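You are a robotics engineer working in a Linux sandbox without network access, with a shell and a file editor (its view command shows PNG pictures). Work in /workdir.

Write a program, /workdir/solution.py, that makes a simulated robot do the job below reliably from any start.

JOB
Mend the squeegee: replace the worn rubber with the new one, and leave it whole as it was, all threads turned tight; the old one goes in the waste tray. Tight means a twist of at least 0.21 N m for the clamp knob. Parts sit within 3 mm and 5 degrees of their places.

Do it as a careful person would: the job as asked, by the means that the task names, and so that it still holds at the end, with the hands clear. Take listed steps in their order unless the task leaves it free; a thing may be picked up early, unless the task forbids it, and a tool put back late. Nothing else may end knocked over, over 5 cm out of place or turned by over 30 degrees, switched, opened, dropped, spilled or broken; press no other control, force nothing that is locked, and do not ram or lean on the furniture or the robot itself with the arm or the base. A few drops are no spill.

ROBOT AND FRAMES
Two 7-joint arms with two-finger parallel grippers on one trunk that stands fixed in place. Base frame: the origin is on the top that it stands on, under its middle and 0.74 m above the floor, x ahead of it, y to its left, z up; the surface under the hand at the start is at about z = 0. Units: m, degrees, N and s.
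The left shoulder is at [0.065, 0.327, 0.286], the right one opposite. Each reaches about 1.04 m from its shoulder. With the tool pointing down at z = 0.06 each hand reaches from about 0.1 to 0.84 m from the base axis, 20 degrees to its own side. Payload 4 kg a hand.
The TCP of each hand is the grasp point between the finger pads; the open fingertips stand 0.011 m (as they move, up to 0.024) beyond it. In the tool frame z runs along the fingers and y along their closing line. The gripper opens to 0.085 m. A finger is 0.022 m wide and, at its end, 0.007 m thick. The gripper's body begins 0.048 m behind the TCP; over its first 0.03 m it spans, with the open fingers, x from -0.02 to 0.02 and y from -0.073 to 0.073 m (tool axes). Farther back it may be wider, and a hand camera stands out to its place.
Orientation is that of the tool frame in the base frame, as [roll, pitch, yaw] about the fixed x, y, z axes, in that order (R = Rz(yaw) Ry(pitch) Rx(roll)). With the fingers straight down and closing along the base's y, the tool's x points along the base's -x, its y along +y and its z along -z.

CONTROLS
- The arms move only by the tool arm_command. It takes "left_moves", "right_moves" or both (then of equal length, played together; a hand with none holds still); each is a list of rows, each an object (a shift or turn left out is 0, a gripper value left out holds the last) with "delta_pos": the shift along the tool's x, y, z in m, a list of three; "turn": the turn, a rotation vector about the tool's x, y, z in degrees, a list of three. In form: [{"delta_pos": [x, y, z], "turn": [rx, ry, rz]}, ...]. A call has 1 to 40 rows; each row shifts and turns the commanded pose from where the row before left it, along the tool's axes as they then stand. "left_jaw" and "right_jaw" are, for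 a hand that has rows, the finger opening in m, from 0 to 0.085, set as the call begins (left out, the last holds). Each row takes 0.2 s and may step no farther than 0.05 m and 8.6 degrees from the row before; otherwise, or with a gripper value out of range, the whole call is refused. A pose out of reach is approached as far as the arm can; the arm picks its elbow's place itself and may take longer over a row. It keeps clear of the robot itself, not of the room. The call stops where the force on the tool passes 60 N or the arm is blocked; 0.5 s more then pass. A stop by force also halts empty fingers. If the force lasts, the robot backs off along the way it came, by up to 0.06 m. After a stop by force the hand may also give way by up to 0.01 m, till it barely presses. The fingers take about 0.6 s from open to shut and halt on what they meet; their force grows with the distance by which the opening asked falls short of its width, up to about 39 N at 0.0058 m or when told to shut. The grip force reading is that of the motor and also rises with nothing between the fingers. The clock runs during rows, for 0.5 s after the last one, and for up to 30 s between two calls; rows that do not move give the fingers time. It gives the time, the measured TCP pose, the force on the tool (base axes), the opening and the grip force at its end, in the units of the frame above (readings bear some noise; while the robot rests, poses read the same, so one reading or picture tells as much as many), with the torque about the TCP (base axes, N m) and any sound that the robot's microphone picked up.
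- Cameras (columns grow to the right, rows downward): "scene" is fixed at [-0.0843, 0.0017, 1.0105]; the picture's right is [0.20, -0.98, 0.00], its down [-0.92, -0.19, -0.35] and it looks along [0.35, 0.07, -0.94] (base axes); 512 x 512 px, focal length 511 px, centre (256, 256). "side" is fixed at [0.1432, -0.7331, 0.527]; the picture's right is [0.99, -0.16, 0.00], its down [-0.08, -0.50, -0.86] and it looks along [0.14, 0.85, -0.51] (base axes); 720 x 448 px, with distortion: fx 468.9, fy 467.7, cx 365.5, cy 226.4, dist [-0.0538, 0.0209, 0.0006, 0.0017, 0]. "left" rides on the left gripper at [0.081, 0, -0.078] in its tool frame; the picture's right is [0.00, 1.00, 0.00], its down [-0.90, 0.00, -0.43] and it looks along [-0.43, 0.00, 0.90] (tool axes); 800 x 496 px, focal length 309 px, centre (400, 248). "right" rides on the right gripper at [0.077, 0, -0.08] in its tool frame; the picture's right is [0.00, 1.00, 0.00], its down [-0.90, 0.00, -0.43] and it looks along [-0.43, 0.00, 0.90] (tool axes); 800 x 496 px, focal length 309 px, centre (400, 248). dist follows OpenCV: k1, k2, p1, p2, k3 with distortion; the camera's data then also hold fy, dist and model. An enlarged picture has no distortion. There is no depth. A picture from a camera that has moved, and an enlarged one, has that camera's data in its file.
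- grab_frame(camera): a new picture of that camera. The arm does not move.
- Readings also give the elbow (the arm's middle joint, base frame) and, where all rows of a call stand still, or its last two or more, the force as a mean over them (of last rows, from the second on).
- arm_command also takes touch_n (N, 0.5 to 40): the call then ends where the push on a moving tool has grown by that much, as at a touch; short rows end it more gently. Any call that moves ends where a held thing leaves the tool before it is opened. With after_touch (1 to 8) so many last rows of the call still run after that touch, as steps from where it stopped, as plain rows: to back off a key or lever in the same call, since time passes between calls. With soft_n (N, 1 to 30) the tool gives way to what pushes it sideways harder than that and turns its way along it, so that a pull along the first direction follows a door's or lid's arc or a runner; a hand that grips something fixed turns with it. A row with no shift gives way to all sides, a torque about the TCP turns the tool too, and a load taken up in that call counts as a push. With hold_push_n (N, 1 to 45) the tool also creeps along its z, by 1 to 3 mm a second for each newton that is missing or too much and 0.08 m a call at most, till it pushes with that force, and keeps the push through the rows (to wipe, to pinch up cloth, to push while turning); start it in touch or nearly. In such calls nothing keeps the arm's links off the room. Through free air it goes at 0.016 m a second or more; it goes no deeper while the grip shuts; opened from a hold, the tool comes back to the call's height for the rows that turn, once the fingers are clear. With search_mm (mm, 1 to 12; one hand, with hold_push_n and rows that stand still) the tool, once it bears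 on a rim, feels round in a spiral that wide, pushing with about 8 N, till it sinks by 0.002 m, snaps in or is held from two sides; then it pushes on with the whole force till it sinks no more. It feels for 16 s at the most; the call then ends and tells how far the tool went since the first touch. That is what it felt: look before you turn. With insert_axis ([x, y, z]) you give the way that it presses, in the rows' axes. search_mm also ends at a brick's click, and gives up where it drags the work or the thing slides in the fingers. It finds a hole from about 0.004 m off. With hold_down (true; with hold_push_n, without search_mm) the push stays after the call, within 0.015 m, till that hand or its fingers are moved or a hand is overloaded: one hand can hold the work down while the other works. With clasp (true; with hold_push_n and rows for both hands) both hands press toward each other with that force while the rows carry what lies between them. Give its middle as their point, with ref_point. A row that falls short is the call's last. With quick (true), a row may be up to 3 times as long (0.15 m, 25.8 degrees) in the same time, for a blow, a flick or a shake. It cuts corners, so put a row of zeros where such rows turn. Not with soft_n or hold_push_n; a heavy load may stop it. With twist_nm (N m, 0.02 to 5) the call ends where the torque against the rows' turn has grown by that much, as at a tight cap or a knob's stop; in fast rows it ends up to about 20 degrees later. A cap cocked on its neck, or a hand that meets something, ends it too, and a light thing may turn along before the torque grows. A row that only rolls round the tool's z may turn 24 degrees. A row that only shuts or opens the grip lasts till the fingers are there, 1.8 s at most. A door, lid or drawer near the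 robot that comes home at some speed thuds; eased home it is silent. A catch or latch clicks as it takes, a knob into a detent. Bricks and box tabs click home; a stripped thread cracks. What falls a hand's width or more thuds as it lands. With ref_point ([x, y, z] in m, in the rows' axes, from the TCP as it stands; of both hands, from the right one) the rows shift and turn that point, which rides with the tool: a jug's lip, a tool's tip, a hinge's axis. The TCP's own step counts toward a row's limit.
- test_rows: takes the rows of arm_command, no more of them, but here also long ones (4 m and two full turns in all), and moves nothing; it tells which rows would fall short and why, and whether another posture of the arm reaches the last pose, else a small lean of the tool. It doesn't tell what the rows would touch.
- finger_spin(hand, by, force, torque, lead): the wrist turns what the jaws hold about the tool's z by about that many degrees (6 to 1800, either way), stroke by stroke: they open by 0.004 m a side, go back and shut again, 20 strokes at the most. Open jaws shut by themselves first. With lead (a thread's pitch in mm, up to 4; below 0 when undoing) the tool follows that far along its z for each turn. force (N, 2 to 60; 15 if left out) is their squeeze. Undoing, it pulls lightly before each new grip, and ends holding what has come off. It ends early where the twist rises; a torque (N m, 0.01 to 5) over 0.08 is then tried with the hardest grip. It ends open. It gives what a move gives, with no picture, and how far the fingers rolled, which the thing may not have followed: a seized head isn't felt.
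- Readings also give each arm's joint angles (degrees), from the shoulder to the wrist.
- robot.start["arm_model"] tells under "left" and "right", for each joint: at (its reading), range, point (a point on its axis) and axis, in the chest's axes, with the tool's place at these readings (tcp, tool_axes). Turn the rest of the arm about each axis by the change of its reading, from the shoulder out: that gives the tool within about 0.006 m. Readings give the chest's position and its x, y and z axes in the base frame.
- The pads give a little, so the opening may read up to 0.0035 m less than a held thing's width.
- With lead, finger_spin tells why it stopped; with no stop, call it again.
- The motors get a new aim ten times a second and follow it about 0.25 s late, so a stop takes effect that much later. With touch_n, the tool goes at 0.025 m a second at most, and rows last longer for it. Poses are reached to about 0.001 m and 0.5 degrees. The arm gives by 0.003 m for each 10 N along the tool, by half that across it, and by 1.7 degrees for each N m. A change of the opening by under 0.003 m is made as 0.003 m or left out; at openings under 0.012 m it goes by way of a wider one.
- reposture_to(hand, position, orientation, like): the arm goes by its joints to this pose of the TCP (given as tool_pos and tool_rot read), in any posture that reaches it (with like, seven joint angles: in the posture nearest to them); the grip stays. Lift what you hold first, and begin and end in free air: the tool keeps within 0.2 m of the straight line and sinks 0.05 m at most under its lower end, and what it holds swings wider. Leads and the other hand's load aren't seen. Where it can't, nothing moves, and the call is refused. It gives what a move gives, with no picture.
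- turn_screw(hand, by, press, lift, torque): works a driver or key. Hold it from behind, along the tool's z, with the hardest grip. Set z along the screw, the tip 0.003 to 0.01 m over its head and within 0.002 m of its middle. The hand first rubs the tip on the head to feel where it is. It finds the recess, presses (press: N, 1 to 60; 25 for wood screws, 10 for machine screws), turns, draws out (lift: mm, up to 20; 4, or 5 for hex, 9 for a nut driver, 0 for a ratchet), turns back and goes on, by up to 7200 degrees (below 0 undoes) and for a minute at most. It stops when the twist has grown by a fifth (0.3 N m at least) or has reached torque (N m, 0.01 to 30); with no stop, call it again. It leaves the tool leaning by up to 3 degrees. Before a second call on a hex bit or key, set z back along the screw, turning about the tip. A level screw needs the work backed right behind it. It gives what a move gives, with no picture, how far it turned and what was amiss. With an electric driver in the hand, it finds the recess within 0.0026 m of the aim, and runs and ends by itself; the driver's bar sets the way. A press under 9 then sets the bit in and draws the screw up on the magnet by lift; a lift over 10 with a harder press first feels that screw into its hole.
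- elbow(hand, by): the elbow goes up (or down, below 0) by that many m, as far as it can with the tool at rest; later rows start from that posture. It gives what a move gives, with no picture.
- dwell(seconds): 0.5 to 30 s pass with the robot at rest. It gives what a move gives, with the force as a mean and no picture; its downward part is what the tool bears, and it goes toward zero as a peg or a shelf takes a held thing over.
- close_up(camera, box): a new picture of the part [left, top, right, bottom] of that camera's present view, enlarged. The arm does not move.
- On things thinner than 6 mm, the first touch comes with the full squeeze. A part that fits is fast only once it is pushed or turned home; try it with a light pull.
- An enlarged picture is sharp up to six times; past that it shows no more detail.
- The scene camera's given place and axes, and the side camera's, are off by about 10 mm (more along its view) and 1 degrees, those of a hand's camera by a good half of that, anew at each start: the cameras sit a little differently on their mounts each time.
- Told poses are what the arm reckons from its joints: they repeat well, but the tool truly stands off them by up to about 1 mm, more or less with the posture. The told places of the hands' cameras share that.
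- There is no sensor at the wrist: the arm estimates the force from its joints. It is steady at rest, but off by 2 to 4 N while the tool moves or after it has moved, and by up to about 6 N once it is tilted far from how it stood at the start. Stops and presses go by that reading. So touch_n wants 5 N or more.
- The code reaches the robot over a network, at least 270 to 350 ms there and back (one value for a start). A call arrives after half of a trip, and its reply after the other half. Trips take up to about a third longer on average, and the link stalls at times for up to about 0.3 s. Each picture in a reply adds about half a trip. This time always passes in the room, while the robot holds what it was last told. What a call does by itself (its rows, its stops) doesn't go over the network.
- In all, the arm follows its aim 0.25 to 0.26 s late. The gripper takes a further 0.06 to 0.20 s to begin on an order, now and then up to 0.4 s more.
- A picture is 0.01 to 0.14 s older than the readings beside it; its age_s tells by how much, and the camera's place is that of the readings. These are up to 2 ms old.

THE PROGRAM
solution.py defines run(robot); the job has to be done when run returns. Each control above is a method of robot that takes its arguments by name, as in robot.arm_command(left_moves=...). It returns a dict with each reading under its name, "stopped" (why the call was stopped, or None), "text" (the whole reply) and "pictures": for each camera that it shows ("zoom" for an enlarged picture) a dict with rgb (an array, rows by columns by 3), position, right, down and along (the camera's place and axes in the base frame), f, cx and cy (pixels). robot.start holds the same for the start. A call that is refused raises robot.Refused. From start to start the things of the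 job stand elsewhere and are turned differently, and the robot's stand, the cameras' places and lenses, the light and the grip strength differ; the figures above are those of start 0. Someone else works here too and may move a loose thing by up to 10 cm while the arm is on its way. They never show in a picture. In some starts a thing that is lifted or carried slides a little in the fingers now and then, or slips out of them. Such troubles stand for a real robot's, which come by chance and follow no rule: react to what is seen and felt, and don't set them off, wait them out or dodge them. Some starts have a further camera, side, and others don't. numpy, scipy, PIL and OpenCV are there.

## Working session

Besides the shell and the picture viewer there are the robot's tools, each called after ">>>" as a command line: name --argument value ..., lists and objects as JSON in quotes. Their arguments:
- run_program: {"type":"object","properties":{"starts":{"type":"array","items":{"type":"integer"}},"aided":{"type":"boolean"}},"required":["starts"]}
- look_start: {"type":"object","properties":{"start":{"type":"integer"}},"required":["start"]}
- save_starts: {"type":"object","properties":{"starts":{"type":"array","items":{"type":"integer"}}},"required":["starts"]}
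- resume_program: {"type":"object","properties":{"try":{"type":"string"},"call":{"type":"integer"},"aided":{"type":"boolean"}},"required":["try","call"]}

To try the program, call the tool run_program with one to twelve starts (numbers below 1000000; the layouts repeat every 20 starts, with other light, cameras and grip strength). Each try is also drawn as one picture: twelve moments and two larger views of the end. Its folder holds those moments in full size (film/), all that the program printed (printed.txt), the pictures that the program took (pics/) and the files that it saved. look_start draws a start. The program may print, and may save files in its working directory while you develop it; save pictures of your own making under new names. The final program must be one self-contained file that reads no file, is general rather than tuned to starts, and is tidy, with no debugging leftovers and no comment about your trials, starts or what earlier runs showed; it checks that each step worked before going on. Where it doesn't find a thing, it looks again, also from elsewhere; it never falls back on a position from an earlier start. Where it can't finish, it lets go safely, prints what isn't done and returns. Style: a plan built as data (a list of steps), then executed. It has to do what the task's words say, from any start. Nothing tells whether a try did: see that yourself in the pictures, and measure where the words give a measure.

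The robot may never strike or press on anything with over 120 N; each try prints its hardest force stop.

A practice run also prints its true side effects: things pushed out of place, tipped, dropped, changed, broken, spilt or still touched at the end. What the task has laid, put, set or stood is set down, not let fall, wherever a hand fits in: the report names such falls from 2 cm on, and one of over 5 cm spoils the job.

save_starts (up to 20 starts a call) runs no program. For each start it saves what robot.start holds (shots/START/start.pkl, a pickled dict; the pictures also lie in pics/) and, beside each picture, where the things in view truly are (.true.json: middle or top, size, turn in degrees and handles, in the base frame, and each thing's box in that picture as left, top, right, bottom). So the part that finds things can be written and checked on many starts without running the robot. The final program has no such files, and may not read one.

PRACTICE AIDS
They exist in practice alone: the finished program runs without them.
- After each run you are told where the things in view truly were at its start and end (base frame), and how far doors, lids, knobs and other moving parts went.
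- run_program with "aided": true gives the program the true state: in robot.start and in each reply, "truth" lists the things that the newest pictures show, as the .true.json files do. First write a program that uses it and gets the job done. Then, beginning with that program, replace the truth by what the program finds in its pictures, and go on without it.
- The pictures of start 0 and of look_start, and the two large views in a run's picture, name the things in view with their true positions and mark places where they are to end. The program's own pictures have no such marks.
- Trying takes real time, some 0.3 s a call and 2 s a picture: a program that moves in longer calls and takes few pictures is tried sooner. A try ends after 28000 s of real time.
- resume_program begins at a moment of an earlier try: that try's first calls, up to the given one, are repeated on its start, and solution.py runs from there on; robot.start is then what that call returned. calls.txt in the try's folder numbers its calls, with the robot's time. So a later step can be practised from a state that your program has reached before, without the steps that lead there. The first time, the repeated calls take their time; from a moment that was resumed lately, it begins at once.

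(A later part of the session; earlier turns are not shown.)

View /tmp/a.png

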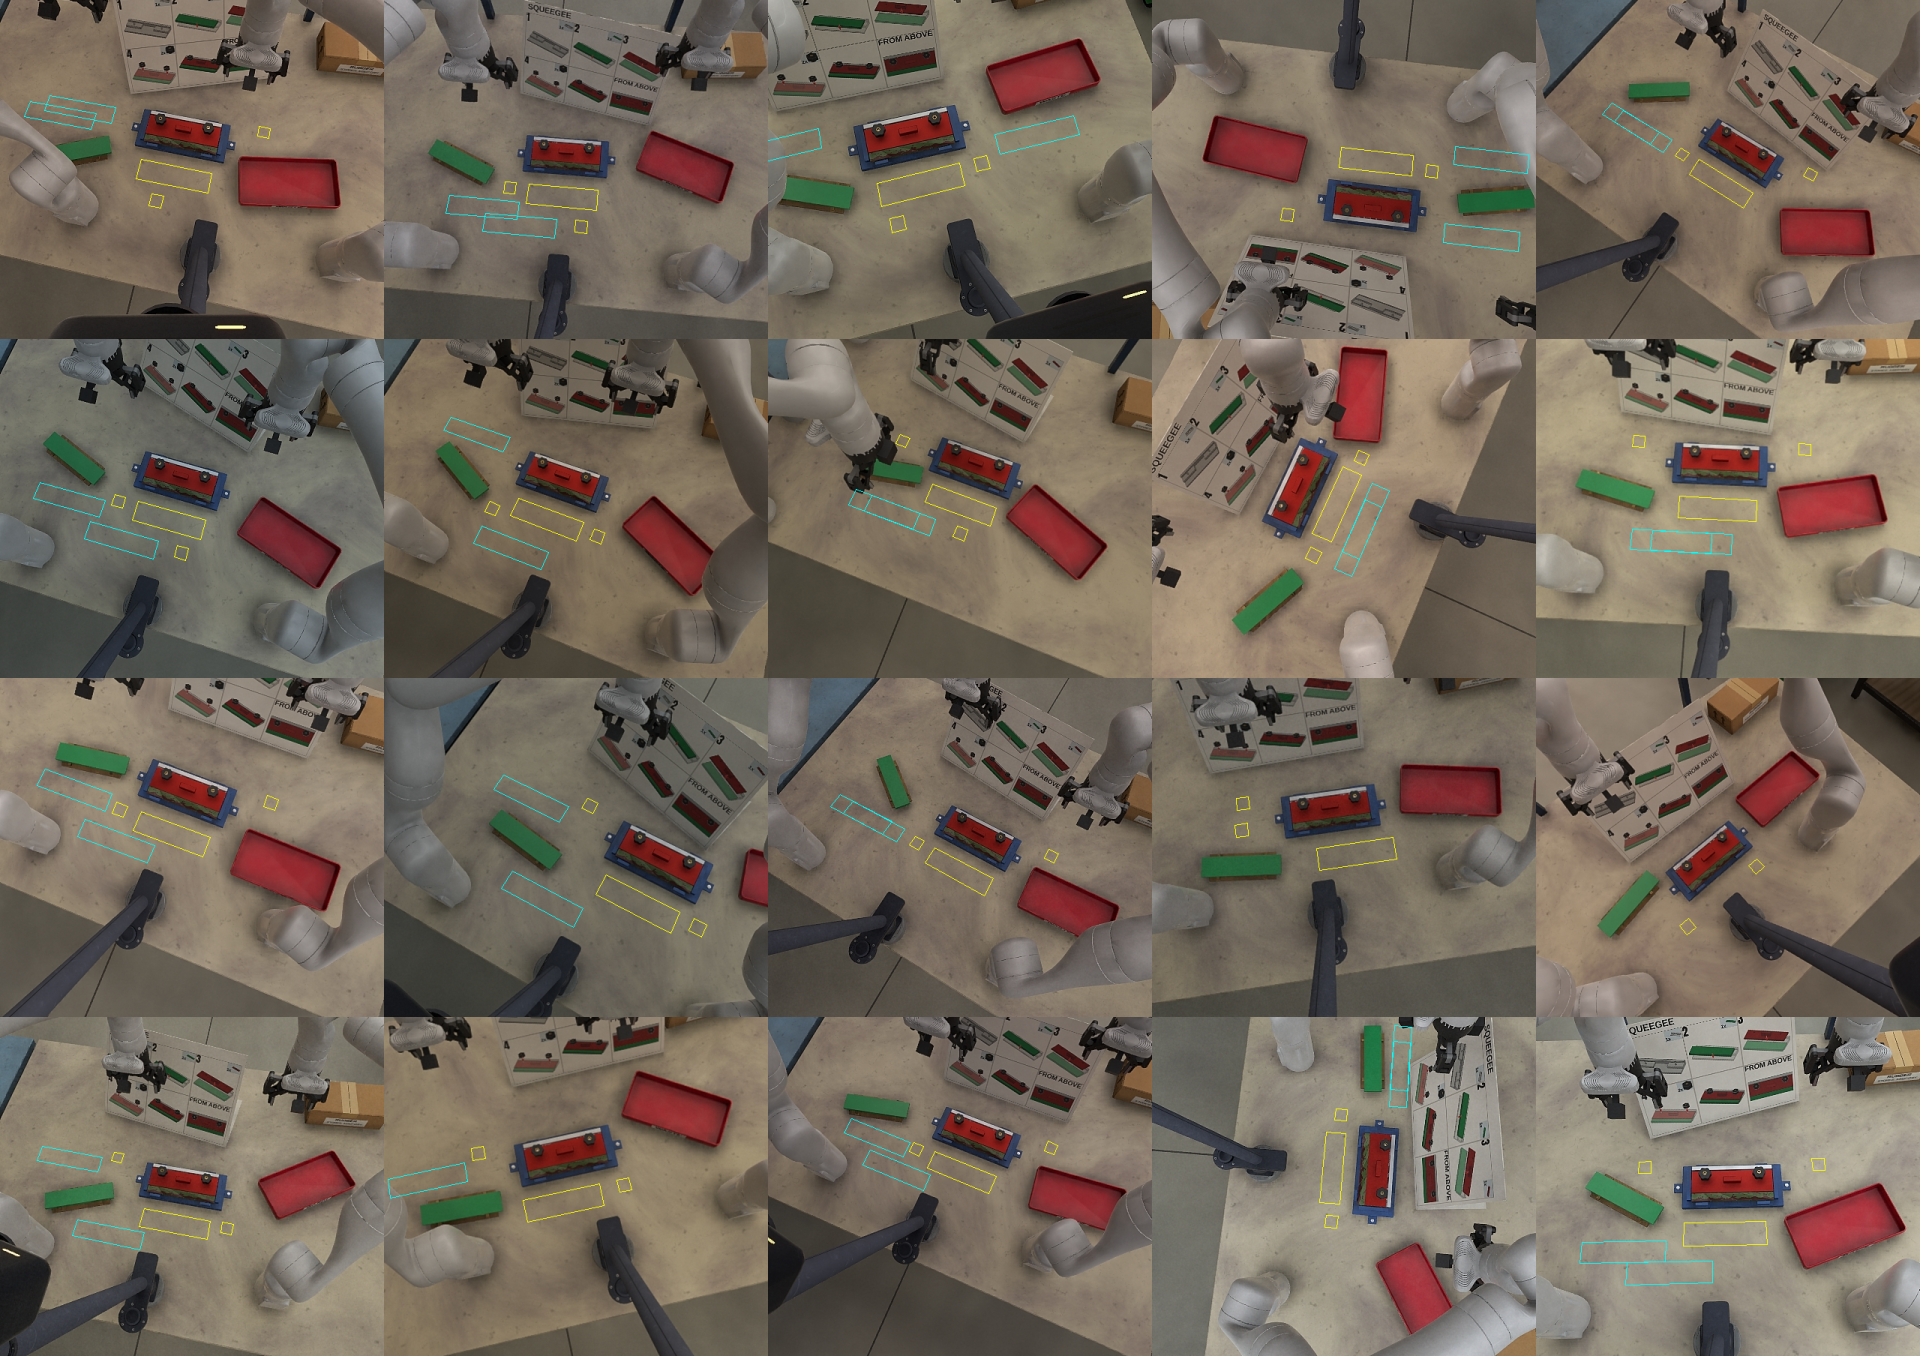

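```bash
cd /workdir; wc -l src/*.py; cat build.sh; cat /tmp/ed.py; cat src/a_parts.py
```

```text
  178 src/a_parts.py
  368 src/b_vision.py
  200 src/c_motion.py
  514 src/d_job.py
  265 src/e_steps.py
 1525 total
#!/bin/bash
# build.sh [dev [state-file|-] [test-file]]
cd /workdir; cat src/a_parts.py src/b_vision.py src/c_motion.py src/d_job.py src/e_steps.py > solution.py
[ "$1" = dev ] && cat dev/harness.py >> solution.py
[ -n "$2" ] && [ "$2" != - ] && echo "_RESUME = '$(base64 -w0 $2)'" >> solution.py
[ -n "$3" ] && cat $3 >> solution.py
python3 -m py_compile solution.py && wc -l solution.py
def sub(path, old, new):
    s=open(path).read(); assert s.count(old)==1,(path,old,s.count(old)); open(path,'w').write(s.replace(old,new))
def span(path, first, last, new):
    s=open(path).read(); assert s.count(first)==1,(first,s.count(first)); i=s.index(first); j=s.index(last,i); open(path,'w').write(s[:i]+new+s[j:])
A,B,C,D,E=[f'/workdir/src/{n}.py' for n in ('a_parts','b_vision','c_motion','d_job','e_steps')]
"""Mend the squeegee: take it apart, swap the rubber and clamp it together again.

Lengths are in metres and angles in degrees, in the robot's base frame. The squeegee's own
frame has x along it and y from the rubber towards the holder's back wall.
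"""
from collections import namedtuple
from functools import lru_cache
from itertools import islice, product

import cv2
import numpy as np
from scipy.ndimage import gaussian_filter1d
from scipy.optimize import least_squares, minimize
from scipy.spatial import ConvexHull
from scipy.spatial.transform import Rotation

# ------------------------------------------------------------------------------------ the things

# A flat, oblong thing. Its colour is a range of log(red / green) and of log(blue / green), its
# tint is the mix of channels in which it stands out, and its fray is the width of a ragged edge.
Slab = namedtuple("Slab", "name length width thickness colour tint fray", defaults=(None, None, 0.0))

NEW_RUBBER = Slab("new rubber", 0.2, 0.05, 0.01, ((-9, -0.42), (-9, -0.2)), (-0.5, 1, -0.5))
WORN_RUBBER = Slab("worn rubber", 0.2, 0.05, 0.01, ((-0.42, 0.03), (-9, -0.33)), (-0.5, 1, -0.5), 0.007)
BAR = Slab("clamp bar", 0.1995, 0.0565, 0.005, ((0.85, 9), (-9, 0.03)), (1, -1, 0))
TRAY = Slab("waste tray", 0.26, 0.13, 0.03, ((0.65, 9), (-0.1, 9)), (1, -1, 0))
FIXTURE = Slab("fixture", 0.3, 0.115, 0.02, ((-9, -0.06), (0.16, 9)))
KNOB = Slab("knob", 0.032, 0.032, 0.021, ((-0.25, 0.25), (-0.3, 0.25)))
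REST = Slab("rest", 0.17, 0.07, 0.014)
BLOCK = Slab("block on the bar", 0.045, 0.016, 0.016)
BRASS = (0.03, 0.6), (-9, -0.58)

# How a part is gripped: its width there, the opening on the way in, how far the fingertips go
# below its top and how far off its middle they take it.
Grip = namedtuple("Grip", "width opening depth aside")

KNOB_GRIP = Grip(0.031, 0.046, 0.0125, 0.0)
BAR_GRIP = Grip(0.014, 0.04, -0.002, 0.008)
RUBBER_GRIP = Grip(0.048, 0.066, 0.009, 0.008)

STUD_X, STUD_Y, STUD_TOP, STUD_RADIUS, STUD_TIP_RADIUS = 0.066, 0.008, 0.049, 0.003, 0.00205
FIXTURE_Y = -0.011
SLOT_Y, SLOT_TOP = -0.0303, 0.03
BAR_Y, BAR_TOP = -0.006, 0.0345
KNOB_TOP, KNOB_LOOSE_TOP, KNOB_HEAD, RING_RADIUS = 0.055, 0.0615, 0.012, 0.00445
THREAD_PITCH, THREAD_ANGLE, TIGHT_NM = 0.001, 2160, 0.21
TRAY_FLOOR = 0.004

# The fixture with the bare holder as boxes: x, y, top, length and width.
FIXTURE_BOXES = ((0, FIXTURE_Y, 0.031, FIXTURE.length, FIXTURE.width), (0, FIXTURE_Y, 0.01, 0.35, 0.03),
                 (0, 0.03, 0.04, 0.2, 0.01), (-STUD_X, STUD_Y, STUD_TOP, 0.004, 0.004),
                 (STUD_X, STUD_Y, STUD_TOP, 0.004, 0.004))

# A knob's head, hub, ring and bore as cylinders: radius, top, bottom and whether it is of brass.
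KNOB_CYLINDERS = ((0.0156, 0, -0.013, False), (0.007, -0.013, -0.021, True),
                  (RING_RADIUS, 0.0002, 0, True), (STUD_RADIUS, 0.0004, -0.0212, False))

UP = np.array([0.0, 0.0, 1.0])


class Trouble(Exception):
    """A step did not work."""


class OutOfReach(Trouble):
    """Neither arm can make a move."""


def unit(angle):
    return np.array([np.cos(np.radians(angle)), np.sin(np.radians(angle)), 0.0])


def heading(vector):
    return np.degrees(np.arctan2(vector[1], vector[0]))


def wrap(angle, period=360):
    return (angle + period / 2) % period - period / 2


def at(point, z):
    return np.array([point[0], point[1], z])


def apart(a, b):
    """The level distance between two points."""
    return np.hypot(a[0] - b[0], a[1] - b[1])


@lru_cache(maxsize=4096)
def rotation(yaw, pitch, roll):
    return Rotation.from_euler("ZXY", [yaw, roll, pitch], degrees=True).as_matrix()


class Place(namedtuple("Place", "p yaw pitch roll", defaults=(0.0, 0.0))):
    """A point, a heading and the slopes along and across that heading.

    For a thing, the point is the middle of its top and x runs along it. For a tool, the point is
    the TCP, x is the way its camera looks and z runs up the fingers. The yaw is not wrapped, so
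    it also tells how far the wrist is wound.
    """

    @classmethod
    def of(cls, p, axes, near_yaw):
        yaw, roll, pitch = Rotation.from_matrix(axes).as_euler("ZXY", degrees=True)
        return cls(p, near_yaw + wrap(yaw - near_yaw), pitch, roll)

    @property
    def axes(self):
        return rotation(self.yaw, self.pitch, self.roll)

    @property
    def slope(self):
        return np.degrees(np.arccos(np.clip(self.axes[2, 2], -1, 1)))

    def point(self, x, y, z=0.0):
        return self.p + self.axes @ [x, y, z]

    def points(self, local):
        return self.p + local @ self.axes.T

    def local(self, points):
        return (points - self.p) @ self.axes

    def carrying(self, inner):
        """The place of something that is given in this frame."""
        return Place.of(self.point(*inner.p), self.axes @ inner.axes, self.yaw + inner.yaw)

    def inverse(self):
        return Place.of(-self.p @ self.axes, self.axes.T, -self.yaw)

    def headed(self, yaw):
        """The same oblong, described from the end whose heading is nearest to this one."""
        halves = round((yaw - self.yaw) / 180)
        sign = -1 if halves % 2 else 1
        return Place(self.p, self.yaw + 180 * halves, sign * self.pitch, sign * self.roll)

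    def shifted(self, shift):
        return self._replace(p=self.p + shift)

    def backed(self, distance):
        return self._replace(p=self.point(0, 0, distance))

    def turned(self, angle):
        return self._replace(yaw=self.yaw + angle)

    def raised(self, z):
        return self._replace(p=at(self.p, max(self.p[2], z)))

    def angle_to(self, other):
        return np.linalg.norm(np.subtract(self[1:], other[1:]))

    def near(self, other, distance, angle):
        return np.linalg.norm(self.p - other.p) < distance and self.angle_to(other) < angle

    def way_to(self, other, step, turn):
        """Places on the straight way to another, no farther apart than a step and a turn."""
        count = int(max(np.linalg.norm(other.p - self.p) / step, self.angle_to(other) / turn)) + 1
        return [Place(*[old + (new - old) * index / count for old, new in zip(self, other)])
                for index in range(1, count + 1)]


class Box(namedtuple("Box", "place length width")):
    """An oblong block that reaches from the bench up to its place."""

    @property
    def corners(self):
        return self.place.points(np.array(list(product((-0.5, 0.5), (-0.5, 0.5), (0,)))) * [self.length, self.width, 0])

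    def gap(self, points):
        """How far points lie beside it."""
        beyond = np.abs(self.place.local(points)[..., :2]) - [self.length / 2, self.width / 2]
        return np.linalg.norm(np.maximum(beyond, 0), axis=-1)


def headroom(points, boxes, margin):
    """How high points are over the bench and over the boxes that come within a margin of them."""
    return points[..., 2] - np.max([(box.gap(points) < margin) * box.place.p[2] for box in boxes], axis=0)
```

```bash
cd /workdir; cat src/b_vision.py
```

```text
# ---------------------------------------------------------------------------------------- seeing

# How freely a fit may depart from its guess in x, y, z, yaw, pitch and roll.
LEVEL = np.array([1, 1, 2e-6, 1e3, 2e-3, 2e-3])
HELD = np.array([1, 1, 0.02, 1e3, 10, 2e-3])
FREE = np.array([1, 1, 0.02, 1e3, 10, 10])


def fingertip(opening):
    """How far the fingertips stand beyond the TCP."""
    return np.sqrt(0.057 ** 2 - (opening / 2 - 0.006) ** 2) - 0.033


class View:
    """A picture with its camera; for a hand's camera also the tool's pose and opening."""

    def __init__(self, picture, correction=np.zeros(6)):
        self.rgb = picture["rgb"].astype(np.float32)
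        self.focal = picture["f"]
        self.centre = np.array([picture["cx"], picture["cy"]]) - 0.5
        told = np.array([picture["right"], picture["down"], picture["along"]]).T
        self.told = Rotation.from_matrix(told).as_matrix(), np.array(picture["position"])
        self.tool = None
        self.correct(correction)

    def correct(self, correction):
        """Turn and shift the camera on its mount."""
        axes, eye = self.told
        self.axes = axes @ Rotation.from_rotvec(correction[:3]).as_matrix()
        self.eye = eye + axes @ correction[3:]

    def pixel(self, points):
        seen = (points - self.eye) @ self.axes
        return self.centre + self.focal * seen[..., :2] / np.maximum(seen[..., 2:], 1e-3)

    def ray(self, pixels):
        slope = (pixels - self.centre) / self.focal
        return np.concatenate([slope, np.ones_like(slope[..., :1])], -1) @ self.axes.T

    def on_level(self, pixels, z):
        ray = self.ray(pixels)
        return self.eye + ray * (z - self.eye[2]) / np.minimum(ray[..., 2:], -0.05)

    def relevel(self, points, z):
        """Where the lines of sight to these points meet another level."""
        return self.on_level(self.pixel(points), z)

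    def sample(self, points):
        pixels = self.pixel(points).astype(np.float32)
        return cv2.remap(self.rgb, pixels[..., 0], pixels[..., 1], cv2.INTER_LINEAR)

    def shows(self, points):
        """Which points lie in the picture and not behind the fingers."""
        pixels = self.pixel(points)
        shown = np.all((pixels > 2) & (pixels < np.array(self.rgb.shape[1::-1]) - 3), axis=-1)
        if self.tool:
            pose, opening = self.tool
            eye, points = pose.local(self.eye), pose.local(points)
            for face in np.linspace(-0.013, 0.013, 7):
                share = (face - eye[0]) / np.maximum(points[..., 0] - eye[0], 1e-6)
                _, y, z = np.moveaxis(eye + share[..., None] * (points - eye), -1, 0)
                solid = ((np.abs(y) > opening / 2 - 0.002) | (z > 0.044)) & (np.abs(y) < 0.08)
                shown &= ~((share < 1.02) & solid & (z > -fingertip(opening) - 0.004))
        return shown

    def mask(self, colour):
        return has_colour(cv2.GaussianBlur(self.rgb, (0, 0), 0.8), colour)


def has_colour(rgb, colour):
    logs = np.log(rgb + 4)
    (red_low, red_high), (blue_low, blue_high) = colour
    red, blue = logs[..., 0] - logs[..., 1], logs[..., 2] - logs[..., 1]
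    return (red > red_low) & (red < red_high) & (blue > blue_low) & (blue < blue_high)


def lattice(place, half_length, half_width, spacing):
    x = np.arange(-half_length, half_length + spacing / 2, spacing)
    y = np.arange(-half_width, half_width + spacing / 2, spacing)
    return place.points(np.stack(np.broadcast_arrays(x[None, :], y[:, None], 0.0), axis=-1))


def edge_offsets(view, points, normals, reach, tint):
    """Where along each normal the tint falls most steeply, and how steeply."""
    steps = np.linspace(-1, 1, 41) * np.reshape(reach, (-1, 1))
    profile = view.sample(points[:, None] + normals[:, None] * steps[..., None]) @ np.array(tint, float)
    fall = -gaussian_filter1d(np.maximum(profile, 0), 2.0, axis=1, order=1, mode="nearest")
    peak = fall.argmax(axis=1)[:, None]
    weight = np.maximum(fall - 0.5 * fall.max(axis=1, keepdims=True), 0) * (np.abs(np.arange(41) - peak) <= 6)
    return (weight * steps).sum(axis=1) / (weight.sum(axis=1) + 1e-9), fall.max(axis=1)


def blobs(view, slab, level, join=0.004):
    """Patches of a slab's colour as (place, length, width), supposing that they lie at this level."""
    size = 2 * int(join * view.focal / (view.eye[2] - level) / 2) + 1
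    mask = cv2.morphologyEx(view.mask(slab.colour).astype(np.uint8), cv2.MORPH_OPEN, np.ones((2, 2), np.uint8))
    mask = cv2.morphologyEx(mask, cv2.MORPH_CLOSE, np.ones((size, size), np.uint8))
    found = []
    for contour in cv2.findContours(mask, cv2.RETR_EXTERNAL, cv2.CHAIN_APPROX_NONE)[0]:
        if len(contour) < 30:
            continue
        outline = view.on_level(contour[:, 0] - 0.5, level)[:, :2].astype(np.float32)
        middle, sides, angle = cv2.minAreaRect(outline)
        if min(sides) > 0.015 and max(sides) > 0.04:
            found.append((Place(at(middle, level), angle + 90 * (sides[1] > sides[0])), max(sides), min(sides)))
    return found


def slab_outline(slab):
    """Points round a slab's top, their normals and their sides: front, one end, back, other end."""
    along, across = np.linspace(-0.46, 0.46, 40) * slab.length, np.linspace(-0.36, 0.36, 16) * slab.width
    outline, normals, sides = [], [], []
    for sign, y in ((-1, slab.fray - slab.width / 2), (1, slab.width / 2)):
        outline += [(x, y, 0) for x in along] + [(sign * slab.length / 2, y, 0) for y in across]
        normals += [(0, sign, 0)] * len(along) + [(sign, 0, 0)] * len(across)
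        sides += [1 + sign] * len(along) + [2 + sign] * len(across)
    return np.array(outline), np.array(normals, float), np.array(sides)


def fit_slab(views, slab, guess, leeway):
    """Fit the outline of a slab's top to some views; None unless the outline is really there."""
    outline, normals, sides = slab_outline(slab)
    frayed = (sides == 0) & (slab.fray > 0)
    start, place = np.hstack(guess), guess

    for reach in (0.012, 0.005, 0.002):
        points, outward = place.points(outline), normals @ place.axes.T
        shown, used, eyes, rays = np.zeros(4), [], [], []
        for view in views:
            offsets, steepness = edge_offsets(view, points, outward, np.maximum(reach, 0.8 * slab.fray * frayed), slab.tint)
            visible = view.shows(points)
            clear = np.flatnonzero(visible & (steepness > 0.3))
            shown += np.bincount(sides[visible], minlength=4)
            used += list(clear)
            eyes += [view.eye] * len(clear)
            rays += list(view.ray(view.pixel(points + outward * offsets[:, None]))[clear])
        if len(used) < 25:
            return None
        used, eyes, rays = np.array(used), np.array(eyes), np.array(rays)

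        def misses(values):
            trial = Place(values[:3], *values[3:])
            starts, ways = trial.local(eyes), rays @ trial.axes
            hits = starts - ways * (starts[:, 2:] / ways[:, 2:])
            return ((hits - outline[used]) * normals[used]).sum(axis=1) * np.where(frayed[used], 0.12, 1)

        fit = least_squares(lambda values: np.r_[misses(values), (values - start) / leeway * 2e-4] * 8 / reach,
                            np.hstack(place), loss="cauchy", x_scale=[1e-3] * 3 + [0.5] * 3, max_nfev=40)
        place = Place(fit.x[:3], *fit.x[3:])

    good = np.abs(misses(fit.x)) < max(0.0006, 0.7 * np.linalg.norm(place.p - views[0].eye) / views[0].focal)
    counts = np.bincount(sides[used][good], minlength=4)
    whole = min(counts[0], counts[2]) >= 8 and max(counts[1], counts[3]) >= 7 and np.all(counts >= 0.4 * shown - 2)
    return place if whole and counts.sum() > 0.62 * shown.sum() else None


def rough_slabs(view, slab, level):
    """Patches of about a slab's size, of which a part may be hidden."""
    return [place for place, length, width in blobs(view, slab, level)
            if 0.55 < length / slab.length < 1.35 and 0.6 < width / slab.width < 1.45]


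def find_slab(view, slab, last):
    """A slab near where it last was, however it lies now; or None."""
    guesses, level = [last], last.p[2]
    for rough, length, _ in sorted(blobs(view, slab, level), key=lambda blob: apart(blob[0].p, last.p)):
        rough, height = rough.headed(last.yaw), view.eye[2] - (view.eye[2] - level) * slab.length / length
        if -0.01 < height < 0.09:
            guesses.append(Place(view.relevel(rough.p, height), rough.yaw))
        guesses += [Place(rough.point(end * (slab.length - length) / 2, 0), rough.yaw) for end in (-1, 1)]
    for roll, guess in product((0,) if slab is TRAY else (0, -30, 30), guesses):
        place = fit_slab([view], slab, guess._replace(roll=guess.roll + roll), LEVEL if slab is TRAY else FREE)
        if place and -0.005 < place.p[2] < 0.08 and place.slope < 50 and apart(place.p, last.p) < 0.15:
            return place
    return None


def bar_heading(view, bar):
    """The bar's place, headed so that its holes lie on the side of its y."""
    dips = []
    for side in (1, -1):
        spots = np.array([[bar.point(end * x, side * (STUD_Y - BAR_Y)) for x in (STUD_X, 0.085)] for end in (-1, 1)])
        redness = view.sample(spots) @ np.array(BAR.tint, float)
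        dips.append(((1 - redness[:, 0] / np.maximum(redness[:, 1], 1)) * view.shows(spots).all(axis=1)).max())
    return bar if dips[0] > dips[1] else bar.headed(bar.yaw + 180)


def fit_circle(view, centre, radius, reach, tint):
    """The middle and radius of a bright disc, and the part of its rim that was seen."""
    normals = np.array([unit(angle) for angle in np.arange(0, 360, 7.5)])
    for _ in range(2):
        offsets, steepness = edge_offsets(view, centre + normals * radius, normals, reach, tint)
        fit = least_squares(lambda v: (normals[:, :2] @ v[:2] + v[2] - offsets) / 1e-4, np.zeros(3),
                            loss="cauchy", x_scale=1e-3)
        centre = centre + at(fit.x, 0)
    return centre, radius + fit.x[2], np.mean((np.abs(fit.fun) < 3) & (steepness > 0.3))


def annulus(inner, outer, spacing):
    half = int(outer / spacing) + 1
    radii = np.hypot(*np.mgrid[-half:half + 1, -half:half + 1]) * spacing
    kernel = ((radii >= inner) & (radii < outer)).astype(np.float32)
    return kernel / kernel.sum()


def find_rings(view, near, reach):
    """The brass rings of upright knobs whose tops are about level with a point, the clearest first."""
    spacing = 0.0004 if reach < 0.06 else 0.0007
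    points = lattice(Place(near, 0), reach + 0.012, reach + 0.012, spacing)
    rgb = view.sample(points)
    brass = rgb[..., :2].min(axis=-1) - rgb[..., 2]
    ring, head = annulus(0.0032, 0.0044, spacing), annulus(0.0062, 0.0108, spacing)
    score = cv2.filter2D(brass, -1, ring) - 2 * cv2.filter2D(np.abs(brass), -1, head)
    score[cv2.filter2D(rgb[..., 0], -1, ring) < 1.4 * cv2.filter2D(rgb[..., 0], -1, head)] = 0
    found = []
    while score.max() > 5 and len(found) < 4:
        peak = points[np.unravel_index(score.argmax(), score.shape)]
        score[np.linalg.norm(points - peak, axis=-1) < 0.015] = 0
        centre, radius, seen = fit_circle(view, peak, RING_RADIUS, 0.0014, (0.6, 0.4, 0))
        if seen > 0.6 and abs(radius - RING_RADIUS) < 0.0007:
            found.append(centre)
    return found


def knob_colours(view, points):
    """How much the points of a lattice look like a knob's dark head, and like its brass."""
    rgb = cv2.GaussianBlur(view.sample(points), (0, 0), 0.6)
    dark = np.clip(3 - 4 * rgb.max(axis=-1) / np.median(view.rgb[::8, ::8].max(axis=-1)), 0, 1)
    return np.stack([dark * has_colour(rgb, KNOB.colour), has_colour(rgb, BRASS)]) * view.shows(points)


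def find_lumps(views, near, reach, levels):
    """Patches of a knob's colours and size, at whichever level the views agree best, the clearest first."""
    spacing, scores = 0.001, []
    inside, outside = annulus(0, 0.013, spacing), annulus(0.02, 0.026, spacing)
    points = np.array([lattice(Place(at(near, z), 0), reach + 0.025, reach + 0.025, spacing) for z in levels])
    for plane in points:
        dark, brass = np.mean([knob_colours(view, plane) for view in views], axis=0)
        head = cv2.filter2D(dark, -1, inside)
        scores.append(head + np.minimum(cv2.filter2D(brass, -1, inside), head) - cv2.filter2D(dark, -1, outside))
    scores, found = np.array(scores) * (apart(points.T, near).T < reach), []
    while scores.max() > 0.58:
        found.append(points[np.unravel_index(scores.argmax(), scores.shape)])
        scores[apart(points.T, found[-1]).T < 0.026] = 0
    return found


def draw_knob(place, eye, rays):
    """Which lines of sight meet the dark of a knob, and which its brass."""
    start, ways = place.local(eye), rays @ place.axes
    square = (ways[:, :2] ** 2).sum(axis=1)
    middle = -ways[:, :2] @ start[:2] / square
    nearest, colours = np.full(len(rays), np.inf), np.zeros((2, len(rays)))
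    for radius, top, bottom, brass in KNOB_CYLINDERS:
        half = np.sqrt(np.maximum(middle ** 2 - (start[:2] @ start[:2] - radius ** 2) / square, 0))
        faces = (np.array([[top], [bottom]]) - start[2]) / ways[:, 2]
        enter = np.maximum(middle - half, faces.min(axis=0))
        hit = enter < np.minimum(np.minimum(middle + half, faces.max(axis=0)), nearest)
        nearest[hit], colours[:, hit] = enter[hit], [[not brass], [brass]]
    return colours


def fit_knob(views, middle):
    """The place of a knob whose head is near a point: of the ways it can lie, the one that looks most like it."""
    points = lattice(Place(middle, 0), 0.028, 0.028, 0.0007)
    sights = [(view.eye, (points - view.eye)[view.shows(points)]) for view in views]
    seen = np.hstack([knob_colours(view, points)[:, view.shows(points)] for view in views])

    def lying(values, pitch):
        return Place(middle + values[:3] * 0.004, values[3] * 20, pitch).backed(KNOB_HEAD / 2)

    def mismatch(values, pitch):
        drawn = np.hstack([draw_knob(lying(values, pitch), *sight) for sight in sights])
        match = 2 * ((drawn * seen).sum(axis=1) @ [1, 3]) / ((drawn + seen).sum(axis=1) @ [1, 3])
        return 0.002 * values[:3] @ values[:3] - match - 0.015 * (pitch == 0)

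    fits = []
    for pitch in (0, 40, 90, 120, 180):
        starts = [np.array([0, 0, 0, yaw / 20]) for yaw in range(0, 360 if pitch % 180 else 1, 30)]
        for start in sorted(starts, key=lambda start: mismatch(start, pitch))[:3]:
            options = {"initial_simplex": start + np.eye(5, 4), "xatol": 0.05, "fatol": 0.002}
            fits.append((minimize(mismatch, start, (pitch,), "Nelder-Mead", options=options), pitch))
    fit, pitch = min(fits, key=lambda each: each[0].fun)
    return lying(fit.x, pitch)


def crossing(views, points):
    """Where the lines of sight of two views to their points meet, and by how much they miss."""
    first, second = [point - view.eye for view, point in zip(views, points)]
    lengths = np.linalg.lstsq(np.c_[first, -second], views[1].eye - views[0].eye, rcond=None)[0]
    one, other = views[0].eye + first * lengths[0], views[1].eye + second * lengths[1]
    return (one + other) / 2, np.linalg.norm(one - other)


def find_knobs(views, near, reach):
    """The knobs near a point that two views agree on; an upright one is placed by its ring if that shows."""
    found = [fit_knob(views, lump) for lump in find_lumps(views, near, reach, (0.015, 0.03, 0.045, 0.058))]
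    levels = (near[2], KNOB.thickness, 0.045, KNOB_LOOSE_TOP)
    for rings in product(*[[ring for z in levels for ring in find_rings(view, at(near, z), reach)] for view in views]):
        top, miss = crossing(views, rings)
        leaning = any(place.pitch and np.linalg.norm(place.p - top) < 0.008 for place in found)
        if miss < 0.0015 and 0.015 < top[2] < 0.08 and not leaning:
            found = [place for place in found if apart(place.p, top) > 0.015] + [Place(top, 0.0)]
    return found


def find_stud(view, near, reach=0.003):
    """The bright tip of a stud, or None."""
    spacing = 0.0002
    points = lattice(Place(near, 0), reach + 0.004, reach + 0.004, spacing)
    grey = view.sample(points)[..., 1]
    rim = annulus(STUD_TIP_RADIUS + 0.0001, STUD_TIP_RADIUS + 0.0008, spacing)
    tip = cv2.filter2D(grey, -1, annulus(0, STUD_TIP_RADIUS - 0.0003, spacing))
    rows, columns = np.indices(rim.shape) - len(rim) // 2
    quarters = [rim * (np.cos(np.arctan2(rows, columns) - angle) > 0.7) for angle in np.arange(8) * np.pi / 4]
    contrast = np.array([tip - cv2.filter2D(grey, -1, quarter / quarter.sum()) for quarter in quarters])
    score = (0.2 * contrast.mean(axis=0) + contrast.min(axis=0)) * (np.linalg.norm(points - near, axis=-1) < reach)
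    if score.max() < 3:
        return None
    peak = points[np.unravel_index(score.argmax(), score.shape)]
    centre, radius, seen = fit_circle(view, peak, STUD_TIP_RADIUS, 0.0008, (0, 1, 0))
    return centre if seen > 0.6 and abs(radius - STUD_TIP_RADIUS) < 0.0005 else None


def find_stud_over_bar(view, near):
    """The end of a stud against the red of the bar, or None."""
    spacing = 0.0002
    points = lattice(Place(near, 0), 0.008, 0.008, spacing)
    red = has_colour(view.sample(points), BAR.colour).astype(np.float32)
    rim, end = annulus(STUD_RADIUS, STUD_RADIUS + 0.0005, spacing), annulus(0, STUD_RADIUS, spacing)
    score = (cv2.filter2D(red, -1, rim) - 4 * cv2.filter2D(red, -1, end)) * (np.linalg.norm(points - near, axis=-1) < 0.004)
    return points[np.unravel_index(score.argmax(), score.shape)] if score.max() > 0.35 else None


def holder_from(ends):
    """The squeegee's frame, from the two knobs or studs in the order of its x."""
    yaw = heading(ends[1] - ends[0])
    return Place(at((ends[0] + ends[1]) / 2 - STUD_Y * unit(yaw + 90), 0), yaw)


def find_fixture(view):
    """The squeegee's frame, roughly: a blue oblong round a red bar, the rubber at its front."""
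    for place, length, width in blobs(view, FIXTURE, FIXTURE.thickness, join=0.012):
        if not (0.22 < length < 0.33 and 0.085 < width < 0.145):
            continue
        for bar, bar_length, _ in blobs(view, BAR._replace(colour=((0.85, 9), (-9, 9))), BAR_TOP):
            if apart(bar.p, place.p) < 0.04 and 0.17 < bar_length < 0.23:
                points = lattice(bar, 0.09, 0.05, 0.002)
                worn = has_colour(view.sample(points), WORN_RUBBER.colour)
                if worn.sum() > 20:
                    yaw = bar.yaw + 180 * (bar.local(points[worn])[:, 1].mean() > 0)
                    return Place(at(bar.p - BAR_Y * unit(yaw + 90), 0), wrap(yaw))
    return None


def solve_mount(sightings, knobs):
    """The correction of a camera's mount that makes all its sightings of the two knobs agree."""
    def misses(values):
        errors = []
        for view, index, pixel in sightings:
            view.correct(values[:6])
            errors += list(view.on_level(pixel, KNOB_TOP)[:2] - values[6:].reshape(2, 2)[index])
        return np.r_[np.array(errors) / 0.0004, values[:3] / 0.007, values[3:6] / [0.005, 0.005, 0.008]]

    fit = least_squares(misses, np.r_[np.zeros(6), knobs[0][:2], knobs[1][:2]], x_scale=1e-3)
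    return fit.x[:6], [at(xy, KNOB_TOP) for xy in fit.x[6:].reshape(2, 2)], np.abs(fit.fun[:-6]).max() * 0.0004
```

```bash
cd /workdir; cat src/c_motion.py
```

```text
# ---------------------------------------------------------------------------------------- moving

SHOULDER, WRIST_LENGTH = np.array([0.065, 0.327, 0.286]), 0.3095
PERCH_RADIUS, PERCH_Z, TRAVEL_Z = 0.33, 0.36, 0.11
POSTURE = 5, 0, 90, 0, 85, 60  # the joints after the first, at a perch
STROKE = 120
STILL = {"delta_pos": [0.0, 0.0, 0.0]}
FLIP = np.diag([-1.0, 1.0, -1.0])  # between the robot's tool axes and those of a Place

# Outer points of the hand's camera, the gripper's body and the wrist.
GRIPPER = np.array([(x, side * y, z) for side in (-1, 1) for x, y, z in (
    (-0.1, 0.025, 0.06), (-0.02, 0.073, 0.048), (0.02, 0.073, 0.048), (0.038, 0.02, 0.085),
    (0.045, 0.03, 0.2), (0.045, 0.03, 0.35))])
WRIST_AXIS = np.array([(0, 0, z) for z in (0.1, 0.2, 0.3)])

# The foot of the scene camera's pole, between the arms.
STAND = Box(Place(0.11 * UP, 0), 0.146, 0.1)


class Hand:
    """One arm with its gripper and camera. Every move starts from the measured pose."""

    def __init__(self, robot, name):
        self.robot, self.name = robot, name
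        self.side = 1 if name == "left" else -1
        self.shoulder = SHOULDER * [1, self.side, 1]
        self.pose = Place(None, 360.0 * self.side * (robot.start[f"{name}_joint angles"][6] < 0))
        self.correction, self.offset = np.zeros(6), np.zeros(3)
        self.perched = False
        self.idle_twists = [0.0]
        self.read(robot.start)
        view = View(robot.start["pictures"][name])
        self.lens = view.focal, np.array(view.rgb.shape[1::-1])
        self.mount = self.pose.local(view.eye), self.pose.axes.T @ view.axes

    def read(self, reply):
        """Note the readings of a reply; returns why its call was stopped, if it was."""
        axes = Rotation.from_euler("xyz", reply[f"{self.name}_tool_rot"], degrees=True).as_matrix()
        self.pose = Place.of(reply[f"{self.name}_tool_pos"] - self.offset, axes @ FLIP, self.pose.yaw)
        self.opening = reply[f"{self.name}_grip_width"]
        self.twist = reply[f"{self.name}_ft_torque"][2]
        return reply.get("stopped")

    def look(self, around=None, margin=0.03):
        """A view from this hand's camera, enlarged round some points if they are given."""
        self.read(self.robot.dwell(seconds=0.5))
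        if around is None:
            picture = self.robot.grab_frame(camera=self.name)["pictures"][self.name]
        else:
            picture = self.robot.close_up(camera=self.name, box=self.box(around, margin))["pictures"]["zoom"]
        # The camera is placed by the arm's reading at rest, so that what it sees is what the hand meets.
        view = View({**picture, "position": self.pose.point(*self.mount[0])}, self.correction)
        view.tool = self.pose, self.opening
        return view

    def box(self, points, margin):
        """The part of the picture that holds these points and a margin round them."""
        focal, size = self.lens
        seen = (self.pose.local(np.atleast_2d(points)) - self.mount[0]) @ self.mount[1]
        seen = Rotation.from_rotvec(-self.correction[:3]).apply(seen - self.correction[3:])
        depth = np.maximum(seen[:, 2:], 0.05)
        pixels = np.clip(size / 2 + focal * seen[:, :2] / depth, 42, size - 42)
        border = np.maximum(focal * margin / depth, 42)
        corners = np.r_[np.maximum((pixels - border).min(axis=0), 0), np.minimum((pixels + border).max(axis=0), size)]
        return [int(value) for value in corners]

    def bearing(self, point):
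        return heading(point - self.shoulder)

    def strain(self, pose):
        """How awkward a pose is for this arm; infinite where it is out of reach or too near an arm's column."""
        wrist = pose.point(0, 0, WRIST_LENGTH)
        stretch = np.linalg.norm(wrist - self.shoulder)
        wind = self.side * (pose.yaw - self.bearing(wrist)) - 180
        if not (0.245 < stretch < 0.73 and -190 < wind < 160):
            return np.inf
        body, other = pose.points(GRIPPER).T, self.shoulder * [1, -1, 1]
        room = min(apart(body, self.shoulder).min() - 0.05, apart(body, other).min() - 0.06,
                   apart(pose.points(WRIST_AXIS).T, other).min() - 0.12)
        if room < 0:
            return np.inf
        return ((max(0.3 - stretch, stretch - 0.68, 0) / 0.02) ** 2 + (max(-135 - wind, wind - 80, 0) / 25) ** 2
                + (max(0.035 - room, 0) / 0.015) ** 2)

    def perch(self, bearing):
        """A pose high over everything, on a circle round the shoulder."""
        return Place(at(self.shoulder + PERCH_RADIUS * unit(bearing), PERCH_Z), bearing + self.side * 120)

    def arc(self, first, last):
        return [self.perch(bearing) for bearing in np.linspace(first, last, int(abs(last - first) / 40) + 2)]

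    def route(self, goal):
        """The poses on the way to a goal: up, across and down."""
        if self.perched:
            return self.arc(self.bearing(self.pose.p), self.bearing(goal.p)) + [goal.raised(TRAVEL_Z), goal]
        if goal._replace(p=at(goal.p, self.pose.p[2])).near(self.pose, 0.008, 8):
            return [goal]
        return [self.pose.raised(TRAVEL_Z), goal.raised(TRAVEL_Z), goal]

    def rows(self, poses, step, turn=7.5):
        way = [self.pose]
        for pose in poses:
            way += way[-1].way_to(pose, step, turn)
        return [{"delta_pos": (FLIP @ old.local(new.p)).tolist(),
                 "turn": (FLIP @ Rotation.from_matrix(old.axes.T @ new.axes).as_rotvec(degrees=True)).tolist()}
                for old, new in zip(way, way[1:])]

    def can_reach(self, goal, *further):
        """Whether the arm can travel to a goal, and from there straight on through further poses."""
        poses = [self.pose, *self.route(goal), *further]
        poses = [pose for last, pose in zip(poses, poses[1:]) if not pose.near(last, 0.002, 1)]
        try:
            reply = self.robot.test_rows(**{f"{self.name}_moves": self.rows(poses, 1.0, 90) or [STILL]})
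        except self.robot.Refused:
            return False
        return "fall short" not in reply["text"]

    def play(self, rows, jaw=None, **options):
        """Run rows; returns why they were stopped, if they were."""
        options[f"{self.name}_moves"] = rows
        if jaw is not None:
            options[f"{self.name}_jaw"] = jaw
        stopped = self.read(self.robot.arm_command(**options))
        if stopped and "left the tool" in stopped:
            self.opening = 0.0
            raise Trouble("what the hand held has slipped out")
        return stopped

    def play_through(self, rows, jaw=None):
        """Run rows that nothing should stop, in calls that turn by less than half a turn."""
        for first in range(0, len(rows), 22):
            stopped = self.play(rows[first:first + 22], None if first else jaw)
            if stopped:
                raise Trouble(stopped)

    def move(self, *poses, step=0.04, rests=1, jaw=None):
        self.play_through(self.rows(poses, step) + [STILL] * rests, jaw)
        if not self.pose.near(poses[-1], 0.015, 5):
            raise Trouble(f"the {self.name} hand fell short of its goal")

    def settle(self, pose):
        """Move to a pose as exactly as the arm can."""
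        for _ in range(2):
            if not self.pose.near(pose, 0.0005, 0.4):
                self.move(pose, step=0.02, rests=3)

    def travel(self, goal, jaw=None):
        poses, self.perched = self.route(goal), False
        for pose in poses:
            if not self.pose.near(pose, 0.004, 1):
                self.move(pose, jaw=jaw)
        if jaw is not None and abs(self.opening - jaw) > 0.003:
            self.set_jaw(jaw)

    def straighten(self):
        """From high over the bench, take the nearest perch with the elbow up and the wrist unwound."""
        bearing = self.bearing(self.pose.p)
        pose = self.perch(bearing)
        reply = self.robot.reposture_to(hand=self.name, position=pose.p.tolist(), like=[-self.side * bearing, *POSTURE],
                                        orientation=[180, 0, wrap(pose.yaw + 180)])
        self.pose, self.perched = pose, True
        self.read(reply)

    def retire(self, bearing):
        """Go up and out of the way."""
        poses = [] if self.perched else [self.pose.raised(TRAVEL_Z)]
        for pose in poses + self.arc(self.bearing(self.pose.p), bearing):
            if not self.pose.near(pose, 0.01, 3):
                self.play_through(self.rows([pose], 0.045) + [STILL])
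        self.perched = True

    def lower(self, pose, force, step):
        """Go down to a pose till something bears; returns the distance that is left."""
        left = np.linalg.norm(self.pose.p - pose.p)
        for _ in range(4):
            self.play(self.rows([pose], step)[:40], touch_n=force)
            before, left = left, np.linalg.norm(self.pose.p - pose.p)
            if left < 0.006 or before - left < 0.001:
                break
        return left

    def set_jaw(self, opening):
        self.play([STILL], opening)

    def roll(self, angle, jaw=None, rise=0.0):
        """Turn about the tool's axis; a positive angle undoes a thread."""
        count = int(abs(angle) / 24.001) + 1
        rows = [{"delta_pos": [0.0, 0.0, -rise / count], "turn": [0.0, 0.0, -angle / count]}] * count
        self.play_through([STILL] * (jaw is not None) + rows, jaw)

    def stroke(self, angle):
        """Shut on a knob, turn it along its thread, open and go back; returns the twist that was felt."""
        self.roll(angle, 0.0, THREAD_PITCH * angle / 360)
        twist, width = self.twist, self.opening
        self.roll(-angle, KNOB_GRIP.opening - 0.004)
        if abs(width - KNOB_GRIP.width) > 0.005:
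            raise Trouble("the fingers missed the knob")
        return twist
```

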